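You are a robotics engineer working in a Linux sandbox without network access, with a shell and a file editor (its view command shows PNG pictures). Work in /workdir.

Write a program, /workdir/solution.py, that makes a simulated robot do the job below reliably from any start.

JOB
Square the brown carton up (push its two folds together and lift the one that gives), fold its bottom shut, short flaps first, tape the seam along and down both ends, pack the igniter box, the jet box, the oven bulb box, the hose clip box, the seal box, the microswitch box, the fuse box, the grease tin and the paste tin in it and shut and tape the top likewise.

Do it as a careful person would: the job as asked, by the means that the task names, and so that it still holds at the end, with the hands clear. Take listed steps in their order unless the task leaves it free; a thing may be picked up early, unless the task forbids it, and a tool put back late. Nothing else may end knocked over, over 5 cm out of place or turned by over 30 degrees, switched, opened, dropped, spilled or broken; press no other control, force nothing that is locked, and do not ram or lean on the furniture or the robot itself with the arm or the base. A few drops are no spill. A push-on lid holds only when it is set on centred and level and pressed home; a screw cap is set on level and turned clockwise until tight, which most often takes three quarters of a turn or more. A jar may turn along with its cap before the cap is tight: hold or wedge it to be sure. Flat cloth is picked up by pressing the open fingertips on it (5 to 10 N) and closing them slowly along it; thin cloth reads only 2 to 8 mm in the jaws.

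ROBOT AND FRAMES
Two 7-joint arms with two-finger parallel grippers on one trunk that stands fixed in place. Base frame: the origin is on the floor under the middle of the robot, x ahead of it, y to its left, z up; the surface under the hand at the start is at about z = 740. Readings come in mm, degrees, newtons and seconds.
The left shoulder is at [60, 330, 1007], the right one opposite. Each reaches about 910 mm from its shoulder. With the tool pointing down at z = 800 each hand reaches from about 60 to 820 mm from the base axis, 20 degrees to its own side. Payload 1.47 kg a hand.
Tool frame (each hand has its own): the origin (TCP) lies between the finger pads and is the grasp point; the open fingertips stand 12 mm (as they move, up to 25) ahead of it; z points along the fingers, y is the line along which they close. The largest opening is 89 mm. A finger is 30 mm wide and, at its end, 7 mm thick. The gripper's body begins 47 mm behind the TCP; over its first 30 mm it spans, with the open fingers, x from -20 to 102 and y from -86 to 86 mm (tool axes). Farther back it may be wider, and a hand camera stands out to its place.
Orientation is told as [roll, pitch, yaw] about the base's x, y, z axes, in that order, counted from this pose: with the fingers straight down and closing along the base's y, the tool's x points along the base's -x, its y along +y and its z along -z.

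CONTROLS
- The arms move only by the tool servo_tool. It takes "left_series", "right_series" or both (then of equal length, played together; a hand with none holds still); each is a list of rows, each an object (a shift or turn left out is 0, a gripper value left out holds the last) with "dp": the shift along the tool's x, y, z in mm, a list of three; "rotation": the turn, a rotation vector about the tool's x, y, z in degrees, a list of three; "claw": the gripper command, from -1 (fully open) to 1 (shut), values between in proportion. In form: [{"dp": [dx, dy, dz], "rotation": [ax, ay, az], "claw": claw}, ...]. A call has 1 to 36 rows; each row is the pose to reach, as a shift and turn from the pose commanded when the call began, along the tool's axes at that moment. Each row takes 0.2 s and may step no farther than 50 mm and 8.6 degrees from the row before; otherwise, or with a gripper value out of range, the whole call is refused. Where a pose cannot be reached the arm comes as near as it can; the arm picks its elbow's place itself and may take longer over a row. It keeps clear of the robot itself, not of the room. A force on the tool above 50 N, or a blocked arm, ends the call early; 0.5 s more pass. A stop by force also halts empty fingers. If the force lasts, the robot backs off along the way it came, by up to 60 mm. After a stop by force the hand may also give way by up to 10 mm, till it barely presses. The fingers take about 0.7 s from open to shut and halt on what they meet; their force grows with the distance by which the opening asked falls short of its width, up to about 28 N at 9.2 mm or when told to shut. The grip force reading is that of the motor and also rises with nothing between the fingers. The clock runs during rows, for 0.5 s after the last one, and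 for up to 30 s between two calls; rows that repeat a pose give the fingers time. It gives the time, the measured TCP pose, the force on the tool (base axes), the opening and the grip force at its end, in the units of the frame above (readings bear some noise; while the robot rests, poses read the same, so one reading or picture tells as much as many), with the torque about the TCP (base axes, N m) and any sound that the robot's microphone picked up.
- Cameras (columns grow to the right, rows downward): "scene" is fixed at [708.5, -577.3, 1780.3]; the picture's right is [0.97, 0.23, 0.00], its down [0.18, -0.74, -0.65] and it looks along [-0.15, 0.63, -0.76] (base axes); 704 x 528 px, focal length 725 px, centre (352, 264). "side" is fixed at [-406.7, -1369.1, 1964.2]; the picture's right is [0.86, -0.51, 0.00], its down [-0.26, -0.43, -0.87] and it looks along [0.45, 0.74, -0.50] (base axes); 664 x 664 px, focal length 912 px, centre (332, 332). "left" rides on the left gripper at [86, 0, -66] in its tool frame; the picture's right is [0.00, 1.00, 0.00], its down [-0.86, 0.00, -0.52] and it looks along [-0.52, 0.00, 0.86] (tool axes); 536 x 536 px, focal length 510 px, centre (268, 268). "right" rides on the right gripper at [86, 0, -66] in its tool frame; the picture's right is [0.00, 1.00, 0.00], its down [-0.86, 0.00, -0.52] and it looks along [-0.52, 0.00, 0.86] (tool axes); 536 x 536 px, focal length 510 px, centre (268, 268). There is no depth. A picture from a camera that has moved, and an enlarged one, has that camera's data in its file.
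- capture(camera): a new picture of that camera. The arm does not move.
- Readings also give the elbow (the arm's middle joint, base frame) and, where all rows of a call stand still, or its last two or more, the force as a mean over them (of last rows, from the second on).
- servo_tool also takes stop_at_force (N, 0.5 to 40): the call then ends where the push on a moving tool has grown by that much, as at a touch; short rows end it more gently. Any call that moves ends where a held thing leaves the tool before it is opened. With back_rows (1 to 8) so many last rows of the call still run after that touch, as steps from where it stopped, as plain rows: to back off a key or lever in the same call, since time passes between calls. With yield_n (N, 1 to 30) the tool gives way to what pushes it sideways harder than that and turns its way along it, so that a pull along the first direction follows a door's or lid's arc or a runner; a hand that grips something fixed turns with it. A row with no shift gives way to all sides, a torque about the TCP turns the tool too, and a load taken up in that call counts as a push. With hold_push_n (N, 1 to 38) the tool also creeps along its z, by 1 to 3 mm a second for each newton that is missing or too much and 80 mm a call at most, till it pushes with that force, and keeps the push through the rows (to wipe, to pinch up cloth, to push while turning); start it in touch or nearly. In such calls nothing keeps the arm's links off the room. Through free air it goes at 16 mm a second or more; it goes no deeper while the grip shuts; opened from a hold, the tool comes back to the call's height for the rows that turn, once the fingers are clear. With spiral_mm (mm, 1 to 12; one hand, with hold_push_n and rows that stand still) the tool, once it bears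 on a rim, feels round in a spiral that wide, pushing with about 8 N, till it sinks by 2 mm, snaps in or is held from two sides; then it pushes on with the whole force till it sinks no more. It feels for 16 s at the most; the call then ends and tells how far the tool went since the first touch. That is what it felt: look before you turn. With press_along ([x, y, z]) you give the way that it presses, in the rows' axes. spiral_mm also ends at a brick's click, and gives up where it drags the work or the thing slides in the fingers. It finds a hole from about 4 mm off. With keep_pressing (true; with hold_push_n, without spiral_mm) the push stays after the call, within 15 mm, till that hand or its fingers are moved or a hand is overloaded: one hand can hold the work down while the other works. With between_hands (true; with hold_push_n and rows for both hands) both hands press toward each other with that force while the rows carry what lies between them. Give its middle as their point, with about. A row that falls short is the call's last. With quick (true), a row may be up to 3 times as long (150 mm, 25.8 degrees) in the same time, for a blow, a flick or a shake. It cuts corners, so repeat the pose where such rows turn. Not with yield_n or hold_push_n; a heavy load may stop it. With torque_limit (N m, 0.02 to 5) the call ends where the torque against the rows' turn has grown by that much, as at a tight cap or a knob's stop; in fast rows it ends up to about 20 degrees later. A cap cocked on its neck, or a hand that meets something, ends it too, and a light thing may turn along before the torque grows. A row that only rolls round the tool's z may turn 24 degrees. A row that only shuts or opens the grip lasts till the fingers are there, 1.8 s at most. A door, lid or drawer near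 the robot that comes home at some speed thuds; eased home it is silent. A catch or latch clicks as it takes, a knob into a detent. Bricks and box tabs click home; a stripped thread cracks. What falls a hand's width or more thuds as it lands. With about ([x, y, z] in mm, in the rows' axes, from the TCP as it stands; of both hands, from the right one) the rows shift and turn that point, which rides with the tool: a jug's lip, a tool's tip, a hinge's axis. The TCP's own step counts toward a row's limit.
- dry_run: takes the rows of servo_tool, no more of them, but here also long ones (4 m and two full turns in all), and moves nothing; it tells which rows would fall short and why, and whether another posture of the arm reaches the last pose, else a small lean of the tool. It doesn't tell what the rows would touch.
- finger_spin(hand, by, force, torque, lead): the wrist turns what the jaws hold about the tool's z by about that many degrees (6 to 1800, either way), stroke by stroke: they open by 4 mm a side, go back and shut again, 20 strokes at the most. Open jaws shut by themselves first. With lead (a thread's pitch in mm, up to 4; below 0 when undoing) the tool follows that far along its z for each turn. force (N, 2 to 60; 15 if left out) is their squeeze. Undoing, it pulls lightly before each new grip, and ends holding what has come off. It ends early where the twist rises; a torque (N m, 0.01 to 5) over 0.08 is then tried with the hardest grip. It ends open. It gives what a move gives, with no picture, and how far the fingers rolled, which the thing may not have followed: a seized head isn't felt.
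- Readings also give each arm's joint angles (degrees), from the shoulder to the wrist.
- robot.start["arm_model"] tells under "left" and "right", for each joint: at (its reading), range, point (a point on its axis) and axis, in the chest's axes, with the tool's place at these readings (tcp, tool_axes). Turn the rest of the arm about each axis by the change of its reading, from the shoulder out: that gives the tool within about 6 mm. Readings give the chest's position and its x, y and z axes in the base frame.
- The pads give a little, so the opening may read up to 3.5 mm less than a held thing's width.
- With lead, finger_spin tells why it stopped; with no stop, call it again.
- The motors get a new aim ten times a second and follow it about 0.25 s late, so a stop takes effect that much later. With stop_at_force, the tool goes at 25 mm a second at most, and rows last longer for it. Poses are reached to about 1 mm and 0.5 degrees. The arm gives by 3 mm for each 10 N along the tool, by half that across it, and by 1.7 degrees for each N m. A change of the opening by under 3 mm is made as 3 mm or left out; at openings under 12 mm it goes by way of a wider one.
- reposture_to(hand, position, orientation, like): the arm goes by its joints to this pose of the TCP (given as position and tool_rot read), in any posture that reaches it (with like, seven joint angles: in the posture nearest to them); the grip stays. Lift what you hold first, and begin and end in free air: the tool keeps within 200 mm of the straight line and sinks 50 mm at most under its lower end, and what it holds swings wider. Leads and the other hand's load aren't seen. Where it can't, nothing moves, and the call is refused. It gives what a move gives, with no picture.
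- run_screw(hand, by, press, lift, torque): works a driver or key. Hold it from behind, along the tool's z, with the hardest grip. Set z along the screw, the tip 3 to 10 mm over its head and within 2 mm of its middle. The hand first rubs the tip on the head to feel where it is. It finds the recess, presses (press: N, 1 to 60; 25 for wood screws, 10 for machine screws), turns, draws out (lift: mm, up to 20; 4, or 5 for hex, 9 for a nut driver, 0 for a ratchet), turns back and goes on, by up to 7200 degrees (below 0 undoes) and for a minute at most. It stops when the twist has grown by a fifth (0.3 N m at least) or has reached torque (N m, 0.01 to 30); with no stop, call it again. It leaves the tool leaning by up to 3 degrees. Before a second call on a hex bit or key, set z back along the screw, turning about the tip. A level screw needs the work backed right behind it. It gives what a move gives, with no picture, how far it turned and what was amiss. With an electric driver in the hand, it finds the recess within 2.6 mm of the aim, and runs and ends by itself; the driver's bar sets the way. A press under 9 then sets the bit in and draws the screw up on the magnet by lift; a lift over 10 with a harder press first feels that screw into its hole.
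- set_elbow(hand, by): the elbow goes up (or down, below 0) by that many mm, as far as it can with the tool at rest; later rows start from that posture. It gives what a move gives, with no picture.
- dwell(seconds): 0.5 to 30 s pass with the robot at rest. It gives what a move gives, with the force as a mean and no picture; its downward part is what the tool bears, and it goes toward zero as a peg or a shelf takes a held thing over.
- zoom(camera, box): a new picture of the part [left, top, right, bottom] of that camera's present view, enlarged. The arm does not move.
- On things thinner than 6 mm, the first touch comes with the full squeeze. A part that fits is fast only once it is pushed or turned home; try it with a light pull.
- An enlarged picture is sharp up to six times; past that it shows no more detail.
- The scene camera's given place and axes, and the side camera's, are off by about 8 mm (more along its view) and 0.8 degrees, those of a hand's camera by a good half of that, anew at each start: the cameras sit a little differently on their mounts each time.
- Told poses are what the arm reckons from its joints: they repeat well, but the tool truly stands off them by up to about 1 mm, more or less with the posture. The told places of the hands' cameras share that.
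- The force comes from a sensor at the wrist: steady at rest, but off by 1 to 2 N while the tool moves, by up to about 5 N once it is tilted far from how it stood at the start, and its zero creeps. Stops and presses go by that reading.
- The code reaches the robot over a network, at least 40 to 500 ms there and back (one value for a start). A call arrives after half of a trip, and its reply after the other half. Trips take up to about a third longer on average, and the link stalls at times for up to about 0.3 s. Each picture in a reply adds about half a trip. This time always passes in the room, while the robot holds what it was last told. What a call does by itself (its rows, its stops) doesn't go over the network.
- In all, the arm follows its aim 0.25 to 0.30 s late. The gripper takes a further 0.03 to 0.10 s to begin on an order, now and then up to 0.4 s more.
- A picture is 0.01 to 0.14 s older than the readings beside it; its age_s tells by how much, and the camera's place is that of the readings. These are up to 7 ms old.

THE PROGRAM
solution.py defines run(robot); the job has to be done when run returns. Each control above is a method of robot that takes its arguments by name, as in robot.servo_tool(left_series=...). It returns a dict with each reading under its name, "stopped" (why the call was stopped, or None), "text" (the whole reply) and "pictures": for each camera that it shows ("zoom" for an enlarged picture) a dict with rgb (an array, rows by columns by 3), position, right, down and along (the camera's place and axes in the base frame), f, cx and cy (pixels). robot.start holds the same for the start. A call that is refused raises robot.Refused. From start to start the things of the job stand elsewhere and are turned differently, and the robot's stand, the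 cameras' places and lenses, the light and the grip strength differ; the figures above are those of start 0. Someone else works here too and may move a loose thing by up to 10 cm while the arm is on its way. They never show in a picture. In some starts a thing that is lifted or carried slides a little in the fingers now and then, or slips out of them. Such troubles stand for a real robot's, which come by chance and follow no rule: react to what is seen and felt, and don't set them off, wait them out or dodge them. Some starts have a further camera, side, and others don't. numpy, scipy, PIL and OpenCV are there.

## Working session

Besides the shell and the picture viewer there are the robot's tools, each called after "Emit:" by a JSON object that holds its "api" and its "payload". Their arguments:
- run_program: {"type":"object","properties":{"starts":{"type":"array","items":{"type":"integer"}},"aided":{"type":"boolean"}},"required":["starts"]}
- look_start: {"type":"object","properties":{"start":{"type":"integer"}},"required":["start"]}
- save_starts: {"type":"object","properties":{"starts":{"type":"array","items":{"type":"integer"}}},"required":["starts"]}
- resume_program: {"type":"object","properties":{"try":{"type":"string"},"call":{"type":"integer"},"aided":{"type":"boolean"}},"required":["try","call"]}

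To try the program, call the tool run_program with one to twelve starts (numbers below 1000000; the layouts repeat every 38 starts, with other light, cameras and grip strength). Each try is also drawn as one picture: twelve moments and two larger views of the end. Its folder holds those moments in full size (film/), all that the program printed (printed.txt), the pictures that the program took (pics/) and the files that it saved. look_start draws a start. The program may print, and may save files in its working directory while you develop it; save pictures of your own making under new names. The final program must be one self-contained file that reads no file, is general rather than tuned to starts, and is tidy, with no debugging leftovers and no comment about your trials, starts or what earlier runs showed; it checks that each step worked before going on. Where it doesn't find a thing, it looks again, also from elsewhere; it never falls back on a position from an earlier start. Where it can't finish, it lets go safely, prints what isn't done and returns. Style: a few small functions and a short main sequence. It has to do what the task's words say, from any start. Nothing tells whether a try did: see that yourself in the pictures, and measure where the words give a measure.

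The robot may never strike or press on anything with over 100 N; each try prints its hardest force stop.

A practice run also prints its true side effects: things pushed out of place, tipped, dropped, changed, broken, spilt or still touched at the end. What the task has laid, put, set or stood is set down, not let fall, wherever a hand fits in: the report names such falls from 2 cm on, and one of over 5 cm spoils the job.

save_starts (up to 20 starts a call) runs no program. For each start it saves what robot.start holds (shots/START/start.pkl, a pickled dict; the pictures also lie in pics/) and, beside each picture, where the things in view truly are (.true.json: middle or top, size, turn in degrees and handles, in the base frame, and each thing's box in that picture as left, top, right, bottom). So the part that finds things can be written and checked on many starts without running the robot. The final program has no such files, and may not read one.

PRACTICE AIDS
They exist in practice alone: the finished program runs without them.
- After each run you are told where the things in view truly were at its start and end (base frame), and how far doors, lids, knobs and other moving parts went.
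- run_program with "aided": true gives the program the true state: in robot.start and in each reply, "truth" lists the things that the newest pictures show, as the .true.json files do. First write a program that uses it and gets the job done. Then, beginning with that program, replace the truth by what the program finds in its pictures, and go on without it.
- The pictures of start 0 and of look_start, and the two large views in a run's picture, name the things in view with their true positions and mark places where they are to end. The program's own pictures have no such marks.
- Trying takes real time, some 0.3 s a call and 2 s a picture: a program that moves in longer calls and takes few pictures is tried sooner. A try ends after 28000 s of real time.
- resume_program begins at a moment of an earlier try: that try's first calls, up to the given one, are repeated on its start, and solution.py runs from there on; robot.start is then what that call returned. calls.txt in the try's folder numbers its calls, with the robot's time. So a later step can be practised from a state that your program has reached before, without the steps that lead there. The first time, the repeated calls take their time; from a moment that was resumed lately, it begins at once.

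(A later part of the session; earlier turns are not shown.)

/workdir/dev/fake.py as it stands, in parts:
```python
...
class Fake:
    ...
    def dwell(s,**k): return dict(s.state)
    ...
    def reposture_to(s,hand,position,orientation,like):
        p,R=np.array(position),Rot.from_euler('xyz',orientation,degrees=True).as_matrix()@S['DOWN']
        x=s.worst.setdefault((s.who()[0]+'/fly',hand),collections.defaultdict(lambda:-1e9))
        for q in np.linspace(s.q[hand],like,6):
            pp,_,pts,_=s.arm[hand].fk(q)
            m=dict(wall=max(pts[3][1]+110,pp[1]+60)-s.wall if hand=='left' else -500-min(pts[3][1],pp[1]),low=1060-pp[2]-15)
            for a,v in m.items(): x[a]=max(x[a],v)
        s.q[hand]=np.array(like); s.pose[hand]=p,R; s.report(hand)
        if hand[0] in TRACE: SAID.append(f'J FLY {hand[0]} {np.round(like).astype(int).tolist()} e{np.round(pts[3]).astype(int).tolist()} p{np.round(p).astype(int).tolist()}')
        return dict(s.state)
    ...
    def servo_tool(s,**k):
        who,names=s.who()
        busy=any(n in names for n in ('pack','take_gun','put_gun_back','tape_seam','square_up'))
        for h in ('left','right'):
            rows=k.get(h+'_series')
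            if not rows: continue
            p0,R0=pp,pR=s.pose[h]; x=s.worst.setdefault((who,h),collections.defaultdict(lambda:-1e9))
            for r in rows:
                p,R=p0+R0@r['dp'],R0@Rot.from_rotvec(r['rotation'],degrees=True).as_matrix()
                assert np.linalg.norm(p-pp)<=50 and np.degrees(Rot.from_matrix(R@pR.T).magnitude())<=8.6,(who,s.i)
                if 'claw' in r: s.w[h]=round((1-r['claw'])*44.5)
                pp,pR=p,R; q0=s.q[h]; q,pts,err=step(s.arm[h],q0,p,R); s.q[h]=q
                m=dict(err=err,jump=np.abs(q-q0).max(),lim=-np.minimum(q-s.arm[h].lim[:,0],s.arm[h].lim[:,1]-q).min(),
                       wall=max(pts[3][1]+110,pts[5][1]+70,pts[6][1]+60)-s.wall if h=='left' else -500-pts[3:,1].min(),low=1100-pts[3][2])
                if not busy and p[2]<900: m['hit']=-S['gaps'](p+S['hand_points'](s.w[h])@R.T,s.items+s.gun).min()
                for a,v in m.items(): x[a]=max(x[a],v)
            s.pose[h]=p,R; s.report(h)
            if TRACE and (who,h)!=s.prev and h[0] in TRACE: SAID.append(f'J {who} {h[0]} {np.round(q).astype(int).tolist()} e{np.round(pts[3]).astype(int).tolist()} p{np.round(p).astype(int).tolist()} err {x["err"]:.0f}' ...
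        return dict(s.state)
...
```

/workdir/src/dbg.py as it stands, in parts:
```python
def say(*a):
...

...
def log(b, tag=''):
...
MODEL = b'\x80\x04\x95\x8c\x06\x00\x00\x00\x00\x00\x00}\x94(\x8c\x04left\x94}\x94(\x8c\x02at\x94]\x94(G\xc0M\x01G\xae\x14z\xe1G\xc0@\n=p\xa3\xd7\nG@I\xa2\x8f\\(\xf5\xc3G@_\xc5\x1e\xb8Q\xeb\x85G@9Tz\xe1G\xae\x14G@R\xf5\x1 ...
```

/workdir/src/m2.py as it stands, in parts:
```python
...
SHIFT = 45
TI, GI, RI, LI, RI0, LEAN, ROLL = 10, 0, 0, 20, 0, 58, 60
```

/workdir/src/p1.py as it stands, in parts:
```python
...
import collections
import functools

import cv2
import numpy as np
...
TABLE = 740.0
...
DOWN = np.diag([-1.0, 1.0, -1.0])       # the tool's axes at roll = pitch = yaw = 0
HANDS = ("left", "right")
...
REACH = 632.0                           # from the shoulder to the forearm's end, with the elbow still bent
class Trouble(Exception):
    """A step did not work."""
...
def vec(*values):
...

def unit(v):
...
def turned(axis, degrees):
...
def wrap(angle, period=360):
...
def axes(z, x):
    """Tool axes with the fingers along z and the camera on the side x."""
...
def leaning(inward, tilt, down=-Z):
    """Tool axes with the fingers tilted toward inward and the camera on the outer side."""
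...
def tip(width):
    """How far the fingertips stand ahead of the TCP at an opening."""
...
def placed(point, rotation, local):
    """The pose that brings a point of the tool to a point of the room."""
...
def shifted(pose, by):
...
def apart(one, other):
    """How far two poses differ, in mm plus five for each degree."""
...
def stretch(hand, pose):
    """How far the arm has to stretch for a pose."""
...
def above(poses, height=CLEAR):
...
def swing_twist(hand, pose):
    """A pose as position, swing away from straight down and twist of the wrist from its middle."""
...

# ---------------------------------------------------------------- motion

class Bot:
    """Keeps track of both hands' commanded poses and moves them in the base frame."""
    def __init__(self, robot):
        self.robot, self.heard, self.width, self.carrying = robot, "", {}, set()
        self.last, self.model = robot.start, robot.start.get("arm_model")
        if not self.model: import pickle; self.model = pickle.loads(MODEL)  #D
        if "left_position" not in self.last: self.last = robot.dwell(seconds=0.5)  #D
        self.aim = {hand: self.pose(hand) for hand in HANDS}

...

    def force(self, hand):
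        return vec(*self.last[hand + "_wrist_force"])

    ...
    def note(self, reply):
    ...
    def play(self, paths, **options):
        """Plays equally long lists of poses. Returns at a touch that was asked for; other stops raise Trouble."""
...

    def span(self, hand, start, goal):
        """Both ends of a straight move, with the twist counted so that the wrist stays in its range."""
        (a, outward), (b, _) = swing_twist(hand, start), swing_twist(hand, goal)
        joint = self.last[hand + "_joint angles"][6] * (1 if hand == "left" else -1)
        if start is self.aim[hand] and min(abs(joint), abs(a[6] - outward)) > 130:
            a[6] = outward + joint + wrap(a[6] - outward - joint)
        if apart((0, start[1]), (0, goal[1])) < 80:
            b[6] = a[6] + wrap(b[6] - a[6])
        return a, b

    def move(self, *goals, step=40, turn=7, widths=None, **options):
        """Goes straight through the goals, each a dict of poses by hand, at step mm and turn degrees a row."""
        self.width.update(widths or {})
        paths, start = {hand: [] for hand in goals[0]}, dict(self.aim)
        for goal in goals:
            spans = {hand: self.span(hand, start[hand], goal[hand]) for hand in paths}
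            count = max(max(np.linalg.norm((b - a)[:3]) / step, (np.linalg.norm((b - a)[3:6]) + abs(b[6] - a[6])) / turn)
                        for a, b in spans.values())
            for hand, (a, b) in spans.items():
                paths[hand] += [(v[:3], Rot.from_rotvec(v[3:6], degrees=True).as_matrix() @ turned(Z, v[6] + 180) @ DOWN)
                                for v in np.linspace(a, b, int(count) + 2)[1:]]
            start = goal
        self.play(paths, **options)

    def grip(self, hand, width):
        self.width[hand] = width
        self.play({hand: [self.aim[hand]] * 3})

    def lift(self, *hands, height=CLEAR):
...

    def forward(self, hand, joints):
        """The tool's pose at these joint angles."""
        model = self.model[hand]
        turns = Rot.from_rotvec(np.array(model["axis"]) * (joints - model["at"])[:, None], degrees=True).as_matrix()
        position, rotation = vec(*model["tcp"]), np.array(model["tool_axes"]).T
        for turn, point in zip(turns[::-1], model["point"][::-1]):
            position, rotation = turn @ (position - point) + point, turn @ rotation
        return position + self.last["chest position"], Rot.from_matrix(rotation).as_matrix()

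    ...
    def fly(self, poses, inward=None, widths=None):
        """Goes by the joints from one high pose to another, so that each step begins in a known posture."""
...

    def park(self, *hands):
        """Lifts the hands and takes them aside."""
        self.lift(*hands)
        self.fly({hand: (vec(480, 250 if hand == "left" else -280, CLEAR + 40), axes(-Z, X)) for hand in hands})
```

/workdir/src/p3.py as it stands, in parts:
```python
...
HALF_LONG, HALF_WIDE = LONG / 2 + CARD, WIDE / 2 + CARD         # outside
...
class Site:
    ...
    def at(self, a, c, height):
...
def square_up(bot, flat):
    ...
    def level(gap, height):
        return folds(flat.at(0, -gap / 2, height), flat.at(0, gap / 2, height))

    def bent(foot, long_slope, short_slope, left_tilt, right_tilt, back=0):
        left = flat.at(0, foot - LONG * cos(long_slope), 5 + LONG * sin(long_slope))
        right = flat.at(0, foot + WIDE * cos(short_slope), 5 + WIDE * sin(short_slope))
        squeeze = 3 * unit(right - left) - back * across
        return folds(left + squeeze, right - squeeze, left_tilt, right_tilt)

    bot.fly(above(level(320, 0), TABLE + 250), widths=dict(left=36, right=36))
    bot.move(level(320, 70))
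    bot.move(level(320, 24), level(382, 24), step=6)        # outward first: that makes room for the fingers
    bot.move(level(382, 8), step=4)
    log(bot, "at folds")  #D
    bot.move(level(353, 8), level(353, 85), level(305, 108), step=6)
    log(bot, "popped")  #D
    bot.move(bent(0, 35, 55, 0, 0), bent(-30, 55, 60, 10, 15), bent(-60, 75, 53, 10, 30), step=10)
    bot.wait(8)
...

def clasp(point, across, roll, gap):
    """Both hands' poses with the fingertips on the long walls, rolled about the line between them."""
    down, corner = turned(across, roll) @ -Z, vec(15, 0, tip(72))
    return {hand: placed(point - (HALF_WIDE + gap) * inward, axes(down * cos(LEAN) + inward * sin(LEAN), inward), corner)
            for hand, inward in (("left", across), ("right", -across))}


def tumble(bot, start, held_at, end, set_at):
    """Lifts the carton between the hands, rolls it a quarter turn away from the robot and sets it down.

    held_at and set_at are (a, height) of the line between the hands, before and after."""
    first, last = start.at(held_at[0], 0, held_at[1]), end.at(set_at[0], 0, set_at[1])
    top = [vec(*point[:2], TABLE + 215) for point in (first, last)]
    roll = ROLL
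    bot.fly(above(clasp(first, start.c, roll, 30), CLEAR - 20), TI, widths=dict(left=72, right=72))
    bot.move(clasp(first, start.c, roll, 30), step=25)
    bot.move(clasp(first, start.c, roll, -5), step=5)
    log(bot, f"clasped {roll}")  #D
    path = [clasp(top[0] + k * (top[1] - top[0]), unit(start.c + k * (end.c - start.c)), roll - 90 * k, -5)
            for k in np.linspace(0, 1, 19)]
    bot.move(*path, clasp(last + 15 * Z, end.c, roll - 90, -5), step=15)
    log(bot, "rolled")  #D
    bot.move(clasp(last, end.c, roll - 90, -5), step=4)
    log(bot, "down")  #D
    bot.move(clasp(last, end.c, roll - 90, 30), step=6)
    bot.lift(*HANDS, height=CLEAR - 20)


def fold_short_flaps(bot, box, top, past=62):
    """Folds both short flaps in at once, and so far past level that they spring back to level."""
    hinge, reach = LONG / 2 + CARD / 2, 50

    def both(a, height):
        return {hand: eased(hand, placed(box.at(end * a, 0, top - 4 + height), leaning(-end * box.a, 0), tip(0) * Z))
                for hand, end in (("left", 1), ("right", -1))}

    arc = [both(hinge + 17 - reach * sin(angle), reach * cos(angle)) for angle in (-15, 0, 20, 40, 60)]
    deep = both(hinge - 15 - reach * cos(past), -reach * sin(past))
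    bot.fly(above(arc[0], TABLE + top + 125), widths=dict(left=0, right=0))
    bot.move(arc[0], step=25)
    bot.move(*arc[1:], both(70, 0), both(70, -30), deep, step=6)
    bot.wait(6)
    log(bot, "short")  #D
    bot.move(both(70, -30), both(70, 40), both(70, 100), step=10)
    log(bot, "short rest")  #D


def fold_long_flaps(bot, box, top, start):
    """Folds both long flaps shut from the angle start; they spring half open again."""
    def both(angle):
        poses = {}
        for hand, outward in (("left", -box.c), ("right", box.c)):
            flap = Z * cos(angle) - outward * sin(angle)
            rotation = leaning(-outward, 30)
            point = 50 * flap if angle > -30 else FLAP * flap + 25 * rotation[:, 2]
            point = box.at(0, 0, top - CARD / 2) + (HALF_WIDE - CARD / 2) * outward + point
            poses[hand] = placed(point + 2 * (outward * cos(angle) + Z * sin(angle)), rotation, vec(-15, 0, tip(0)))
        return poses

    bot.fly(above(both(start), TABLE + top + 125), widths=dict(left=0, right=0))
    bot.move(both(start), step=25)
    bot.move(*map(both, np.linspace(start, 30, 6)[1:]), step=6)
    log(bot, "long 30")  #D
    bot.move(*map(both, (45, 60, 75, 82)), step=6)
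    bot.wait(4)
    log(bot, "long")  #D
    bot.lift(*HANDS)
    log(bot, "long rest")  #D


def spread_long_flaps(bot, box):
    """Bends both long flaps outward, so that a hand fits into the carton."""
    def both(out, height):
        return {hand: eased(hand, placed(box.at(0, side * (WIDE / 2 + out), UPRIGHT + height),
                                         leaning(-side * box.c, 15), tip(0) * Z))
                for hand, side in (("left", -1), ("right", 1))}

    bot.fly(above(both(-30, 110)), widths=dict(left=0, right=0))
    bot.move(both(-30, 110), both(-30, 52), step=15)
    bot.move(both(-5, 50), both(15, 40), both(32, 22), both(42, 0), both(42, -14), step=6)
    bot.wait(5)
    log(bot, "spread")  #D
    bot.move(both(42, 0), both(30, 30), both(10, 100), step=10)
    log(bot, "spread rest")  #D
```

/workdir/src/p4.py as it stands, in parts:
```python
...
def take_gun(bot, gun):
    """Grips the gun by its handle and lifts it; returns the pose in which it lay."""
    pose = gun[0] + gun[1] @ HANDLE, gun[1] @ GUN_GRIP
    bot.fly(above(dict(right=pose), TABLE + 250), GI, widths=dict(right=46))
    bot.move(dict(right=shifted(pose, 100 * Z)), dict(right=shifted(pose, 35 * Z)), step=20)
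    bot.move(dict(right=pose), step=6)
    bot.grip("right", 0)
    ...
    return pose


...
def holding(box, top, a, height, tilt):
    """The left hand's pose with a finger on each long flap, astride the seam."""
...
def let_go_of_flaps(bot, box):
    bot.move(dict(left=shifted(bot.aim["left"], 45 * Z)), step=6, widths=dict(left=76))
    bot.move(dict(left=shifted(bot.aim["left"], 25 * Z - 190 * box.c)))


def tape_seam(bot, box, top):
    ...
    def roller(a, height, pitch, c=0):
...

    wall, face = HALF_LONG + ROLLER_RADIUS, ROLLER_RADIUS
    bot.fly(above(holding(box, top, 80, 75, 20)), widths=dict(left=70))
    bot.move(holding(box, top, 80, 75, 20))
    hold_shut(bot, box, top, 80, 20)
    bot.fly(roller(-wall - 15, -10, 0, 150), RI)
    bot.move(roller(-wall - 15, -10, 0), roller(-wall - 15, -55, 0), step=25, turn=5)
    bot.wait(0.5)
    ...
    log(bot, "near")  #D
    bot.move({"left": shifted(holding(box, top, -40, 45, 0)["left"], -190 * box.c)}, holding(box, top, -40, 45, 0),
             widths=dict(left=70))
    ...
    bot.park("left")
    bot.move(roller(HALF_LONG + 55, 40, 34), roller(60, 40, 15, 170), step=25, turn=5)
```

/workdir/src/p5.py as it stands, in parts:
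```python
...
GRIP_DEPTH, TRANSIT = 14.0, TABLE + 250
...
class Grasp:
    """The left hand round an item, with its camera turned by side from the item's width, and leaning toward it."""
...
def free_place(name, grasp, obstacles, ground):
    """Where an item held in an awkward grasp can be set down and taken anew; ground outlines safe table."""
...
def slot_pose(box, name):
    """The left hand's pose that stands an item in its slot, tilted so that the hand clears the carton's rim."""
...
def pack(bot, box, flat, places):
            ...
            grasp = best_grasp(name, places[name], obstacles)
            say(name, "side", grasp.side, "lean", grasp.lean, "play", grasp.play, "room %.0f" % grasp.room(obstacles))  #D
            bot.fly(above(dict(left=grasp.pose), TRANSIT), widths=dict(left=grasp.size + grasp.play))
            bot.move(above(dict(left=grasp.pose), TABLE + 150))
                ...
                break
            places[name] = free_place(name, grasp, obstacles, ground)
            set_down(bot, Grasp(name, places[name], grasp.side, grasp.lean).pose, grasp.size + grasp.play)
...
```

```bash
cd /workdir && python3 - <<'E'
s=open('src/p1.py').read()
s=s.replace('''# ---------------------------------------------------------------- motion

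''','''def straight(hand, start, goal, seventh=0):
    """Both ends of a straight move, with the twist counted so that the last joint (now at seventh) stays in range."""
    (a, outward), (b, _) = swing_twist(hand, start), swing_twist(hand, goal)
    twist = seventh * (1 if hand == "left" else -1)
    if min(abs(twist), abs(a[6] - outward)) > 130:
        a[6] = outward + twist + wrap(a[6] - outward - twist)
    if apart((0, start[1]), (0, goal[1])) < 80:
        b[6] = a[6] + wrap(b[6] - a[6])
    return a, b


def route(start, goals, step, turn, seventh=None):
    """Lists of poses, by hand, that lead straight through the goals at step mm and turn degrees a row."""
    paths = {hand: [] for hand in goals[0]}
    for goal in goals:
        ends = {hand: straight(hand, start[hand], goal[hand], seventh[hand] if seventh else 0) for hand in paths}
        count = max(max(np.linalg.norm((b - a)[:3]) / step, (np.linalg.norm((b - a)[3:6]) + abs(b[6] - a[6])) / turn)
                    for a, b in ends.values())
        for hand, (a, b) in ends.items():
            paths[hand] += [(v[:3], Rot.from_rotvec(v[3:6], degrees=True).as_matrix() @ turned(Z, v[6] + 180) @ DOWN)
                            for v in np.linspace(a, b, int(count) + 2)[1:]]
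        start, seventh = goal, None
    return paths


# ---------------------------------------------------------------- motion

class Arm:
    """An arm's kinematics, to foresee the postures through which its controller will take it."""

    def __init__(self, hand, model, chest):
        self.hand, self.side = hand, 1 if hand == "left" else -1
        self.at, self.limits, self.axes = (np.array(model[key]) for key in ("at", "range", "axis"))
        self.points = np.array([*model["point"], model["tcp"]]) + chest
        self.tool = Rot.from_matrix(np.array(model["tool_axes"]).T).as_matrix()

    def chain(self, joints):
        """A point on each joint's axis and last the TCP, the joints' axes, and the tool's axes."""
        frames = [np.eye(3)]
        for turn in Rot.from_rotvec(self.axes * (joints - self.at)[:, None], degrees=True).as_matrix():
            frames.append(frames[-1] @ turn)
        links = np.einsum("kij,kj->ki", frames[1:], np.diff(self.points, axis=0))
        return (np.cumsum([self.points[0], *links], axis=0), np.einsum("kij,kj->ki", frames[1:], self.axes),
                frames[-1] @ self.tool)

    def reach(self, joints, pose, rounds=6):
        """The joint angles that the least motion leads to, and by how many mm they miss the pose."""
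        for _ in range(rounds):
            points, shafts, tool = self.chain(joints)
            error = np.r_[(pose[0] - points[7]) / 300, Rot.from_matrix(pose[1] @ tool.T).as_rotvec()]
            if np.linalg.norm(error) < 0.002:
                break
            rates = np.c_[np.cross(shafts, points[7] - points[:7]) / 300, shafts]
            change = np.degrees(rates @ np.linalg.solve(rates.T @ rates + 0.0003 * np.eye(6), error))
            joints = joints + change * min(1, 20 / abs(change).max())
        return joints, 300 * np.linalg.norm(error)

    def strain(self, joints, lowest=0):
        """Grows as a joint nears its stop, the elbow sinks or sticks out, or the TCP comes under lowest."""
        points = self.chain(joints)[0]
        out = points[3, 1] - 345 if self.hand == "left" else (-470 - points[3, 1]) / 2
        margin = np.minimum(joints - self.limits[:, 0], self.limits[:, 1] - joints).min()
        return max(0, 4 * (12 - margin), out, (1120 - points[3, 2]) / 2, 3 * (lowest - points[7, 2]))

    def way(self, now, goal):
        """Postures that lead from now to goal in short steps. A wrist that turns over is held straight meanwhile."""
        stages = [now, goal]
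        if abs(now[4] - goal[4]) > 100:
            stages[1:1] = [np.r_[joints[:5], 10, joints[6]] for joints in stages]
        return [joints for first, last in zip(stages, stages[1:])
                for joints in np.linspace(first, last, int(abs(last - first)[:6].max() / 55) + 2)[1:]]

    def posture(self, now, path):
        """The posture at the path's first pose from which the arm follows the rest with the least strain."""
        twisted, outward = swing_twist(self.hand, path[0])
        lowest, best = min(self.chain(now)[0][7, 2], path[0][0][2]) - 25, (np.inf, now)
        for (fifth, sixth), inward in itertools.product([(0, 60), (0, -30), (110, 40), (-110, 40)], [0, 25, -25, 50, -50]):
            seed = vec(inward - self.side * outward, 20, -inward, 100, fifth, sixth,
                       wrap(self.side * (twisted[6] - outward) - fifth))
            first, miss = self.reach(seed, path[0], 30)
            cost = max(5 * (miss - 1), *(self.strain(joints, lowest) for joints in self.way(now, first)),
                       self.strain((now + first) / 2, lowest * (abs(now[4] - first[4]) <= 100)))
            joints, bonus = first, (abs(first[2]) + abs(first[4])) / 20
            for pose in path[1:]:
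                if cost + bonus > best[0]:
                    break
                before, (joints, miss) = joints, self.reach(joints, pose)
                cost = max(cost, 5 * (miss - 1), self.strain(joints), (abs(joints - before).max() - 20) / 2)
            best = min(best, (cost + bonus, first), key=lambda pair: pair[0])
            if best[0] < 4:
                break
        if best[0] > 25: say("strain", self.hand, round(best[0]), best[1].round())  #D
        return best[1]


''')
a=s.index("    def span(self"); b=s.index("    def grip(self")
s=s[:a]+'''    def move(self, *goals, step=40, turn=7, widths=None, **options):
        """Goes straight through the goals, each a dict of poses by hand, at step mm and turn degrees a row."""
        self.width.update(widths or {})
        self.play(route(self.aim, goals, step, turn, {hand: self.joints(hand)[6] for hand in HANDS}), **options)

'''+s[b:]
a=s.index("    def forward(self"); b=s.index("    def park(self")
s=s[:a]+'''    def fly(self, goal, *later, widths=None):
        """Goes by the joints from one high pose to another, into a posture that suits the later goals too."""
        for hand, path in route(goal, (goal, *later), 40, 7).items():
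            arm, now = self.arms[hand], self.joints(hand)
            for joints in arm.way(now, arm.posture(now, path)):
                points, _, tool = arm.chain(joints)
                self.reposture(hand, (points[7], tool), joints)
        self.move(goal, widths=widths)

    def reposture(self, hand, pose, joints):
        orientation = Rot.from_matrix(pose[1] @ DOWN).as_euler("xyz", degrees=True)
        try:
            self.note(self.robot.reposture_to(hand=hand, position=pose[0].tolist(), orientation=orientation.tolist(),
                                              like=joints.tolist()))
        except self.robot.Refused as refusal:
            say("refused", hand, joints.round(), self.joints(hand), refusal)  #D
            return
        self.aim[hand] = pose
        if self.last["stopped"]:
            self.aim = {hand: self.pose(hand) for hand in HANDS}
            raise Trouble(self.last["stopped"])

'''+s[b:]
s=s.replace("import functools\n","import functools\nimport itertools\n")
s=s.replace('''        self.last, self.model = robot.start, robot.start.get("arm_model")
        if not self.model: import pickle; self.model = pickle.loads(MODEL)  #D
        if "left_position" not in self.last: self.last = robot.dwell(seconds=0.5)  #D
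''','''        self.last = robot.start
        if "arm_model" not in self.last: import pickle; self.last = dict(robot.dwell(seconds=0.5), arm_model=pickle.loads(MODEL))  #D
        self.arms = {hand: Arm(hand, self.last["arm_model"][hand], self.last["chest position"]) for hand in HANDS}
''')
s=s.replace('''    def force(self, hand):''','''    def joints(self, hand):
        return vec(*self.last[hand + "_joint angles"])

    def force(self, hand):''')
s=s.replace("vec(480, 250 if","vec(520, 250 if")
open('src/p1.py','w').write(s)

s=open('src/p3.py').read()
a=s.index("def clasp("); b=s.index("def fold_short_flaps")
s=s[:a]+'''def clasp(point, across, roll, gap):
    """Both hands' poses with the fingertips on the long walls, rolled about the line between them."""
    down, corner = turned(across, roll) @ -Z, vec(-15, 0, tip(72))
    return {hand: placed(point - (HALF_WIDE + gap) * inward, leaning(inward, LEAN, down), corner)
            for hand, inward in (("left", across), ("right", -across))}


def tumble(bot, start, held_at, end, set_at):
    """Lifts the carton between the hands, rolls it a quarter turn away from the robot and sets it down.

    held_at and set_at are (a, height) of the line between the hands, before and after."""
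    first, last = start.at(held_at[0], 0, held_at[1]), end.at(set_at[0], 0, set_at[1])
    top = [vec(*point[:2], TABLE + 210) for point in (first, last)]
    roll = next((roll for roll in range(45, 75, 2) if all(
        stretch(hand, pose) < REACH for hand, pose in clasp(top[1], end.c, roll - 90, 30).items())), 75)
    beside, clear = clasp(first, start.c, roll, 30), clasp(last, end.c, roll - 90, 30)
    path = [clasp(top[0] + k * (top[1] - top[0]), unit(start.c + k * (end.c - start.c)), roll - 90 * k, -6)
            for k in np.linspace(0, 1, 19)]
    bot.fly(above(beside), beside, *path, clear, above(clear), widths=dict(left=72, right=72))
    bot.move(beside, step=25)
    bot.move(clasp(first, start.c, roll, -6), step=5)
    log(bot, f"clasped {roll}")  #D
    bot.move(*path, clasp(last + 15 * Z, end.c, roll - 90, -6), step=15)
    log(bot, "rolled")  #D
    bot.move(clasp(last, end.c, roll - 90, -6), step=4)
    log(bot, "down")  #D
    bot.move(clear, step=6)
    bot.lift(*HANDS)


'''+s[b:]
s=s.replace("bot.fly(above(level(320, 0), TABLE + 250), widths","bot.fly(above(level(320, 0), TABLE + 250), level(382, 8), bent(-60, 75, 53, 10, 30), bent(-60, 90, 18, 20, 32),\n            widths")
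s=s.replace("bot.fly(above(arc[0], TABLE + top + 125), widths","bot.fly(above(arc[0], TABLE + top + 125), arc[0], deep, widths")
s=s.replace("bot.fly(above(both(start), TABLE + top + 125), widths","bot.fly(above(both(start), TABLE + top + 125), both(start), both(82), widths")
s=s.replace("bot.fly(above(both(-30, 110)), widths","bot.fly(above(both(-30, 110)), both(42, -14), widths")
s=s.replace("leaning(-end * box.a, 0), tip(0) * Z))","axes(-Z, -box.a if end < 0 else box.a), tip(0) * Z))")
open('src/p3.py','w').write(s)
s=open('src/p4.py').read()
s=s.replace("bot.fly(above(dict(right=pose), TABLE + 250), GI","bot.fly(above(dict(right=pose), TABLE + 250), dict(right=shifted(pose, 100 * Z)), dict(right=pose)")
s=s.replace("bot.fly(above(holding(box, top, 80, 75, 20)), widths","aside = [dict(left=shifted(holding(box, top, a, 70, tilt)[\"left\"], -170 * box.c)) for a, tilt in ((80, 20), (-40, 0))]\n    bot.fly(above(holding(box, top, 80, 75, 20)), holding(box, top, 80, 0, 20), *aside, holding(box, top, -40, 0, 0),\n            widths")
s=s.replace("bot.fly(roller(-wall - 15, -10, 0, 150), RI)","bot.fly(roller(-wall - 15, 40, 0, 150), roller(-wall, -55, 0), roller(-wall, 9, 0), roller(-40, 9, 18),\n            roller(95, 5, 50), roller(wall, -66, 52), roller(wall + 40, -60, 34), roller(wall + 40, 40, 34))")
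s=s.replace("    bot.move(roller(HALF_LONG + 55, 40, 34), roller(60, 40, 15, 170), step=25, turn=5)","    bot.move(roller(HALF_LONG + 55, 60, 34), roller(60, 60, 15, 170), step=25, turn=5)")
s=s.replace("-190 * box.c","-170 * box.c").replace("- 190 * box.c","- 170 * box.c")
open('src/p4.py','w').write(s)
s=open('src/p5.py').read()
s=s.replace("bot.fly(above(dict(left=grasp.pose), TRANSIT), widths","goal = slot_pose(box, name) if grasp.direct else Grasp(name, spot, grasp.side, grasp.lean).pose\n            stations = [above(dict(left=grasp.pose), TRANSIT), dict(left=grasp.pose), above(dict(left=goal), TRANSIT)]\n            bot.fly(stations[0], stations[1], stations[0], stations[2], dict(left=goal), widths")
s=s.replace("            say(name,","            spot = None if grasp.direct else free_place(name, grasp, obstacles, ground)\n            say(name,").replace("places[name] = free_place(name, grasp, obstacles, ground)","places[name] = spot")
open('src/p5.py','w').write(s)
s=open('src/m2.py').read()
s=s.replace("TI, GI, RI, LI, RI0, LEAN, ROLL = 10, 0, 0, 20, 0, 58, 60","LEAN = 31")
open('src/m2.py','w').write(s)
s=open('dev/fake.py').read()
s=s.replace("wall=pts[3][1]+110-s.wall","XX").replace("-500-pts[3:,1].min()","-540-pts[3:,1].min()").replace("-500-min(","-540-min(")
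open('dev/fake.py','w').write(s)
E
./b.sh m2.py st.py; export OMP_NUM_THREADS=1; time python3 dev/fake.py;  grep "TROUBLE\|poor" v/fake.txt; grep -c strain v/fake.txt
```

```text
skip 2 skip 4 skip 28 skip 34 
run8 l  wall[5] 27@8,9@16,5@31
run8/fly l  wall[6] 72@33,27@8,9@16
tumble8/fly l  wall[8] 32@33,30@19,10@8
tumble8 l  jump[2] 29@33,28@29 lim[4] -0@24,-2@10,-2@33 wall[10] 39@33,30@19,22@29
tumble8 r  jump[15] 59@16,45@9,45@18 lim[4] -2@26,-2@15,-2@17 hit[20] 4@11,3@23,3@21
fold_short_flaps l  lim[1] -3@10
folding8 l  lim[1] -1@10
take_gun r  jump[4] 33@7,27@32,26@31
tape_seam r  lim[10] -0@17,-0@31,-0@7 wall[6] 25@19,19@33,15@13
put_gun_back/fly r  wall[6] 26@19,19@33,15@13
put_gun_back r  err[2] 14@31,12@20 jump[17] 54@30,46@6,40@7 lim[1] -0@30
pack/fly l  wall[3] 76@37,48@21,5@0 low[3] 189@21,156@0,149@37
pack l  wall[5] 76@37,48@21,5@0
take l  wall[4] 49@37,36@21,4@6
set_down l  wall[6] 63@37,43@21,4@6
33
real	0m45.268s
user	1m28.676s
sys	0m0.215s
```

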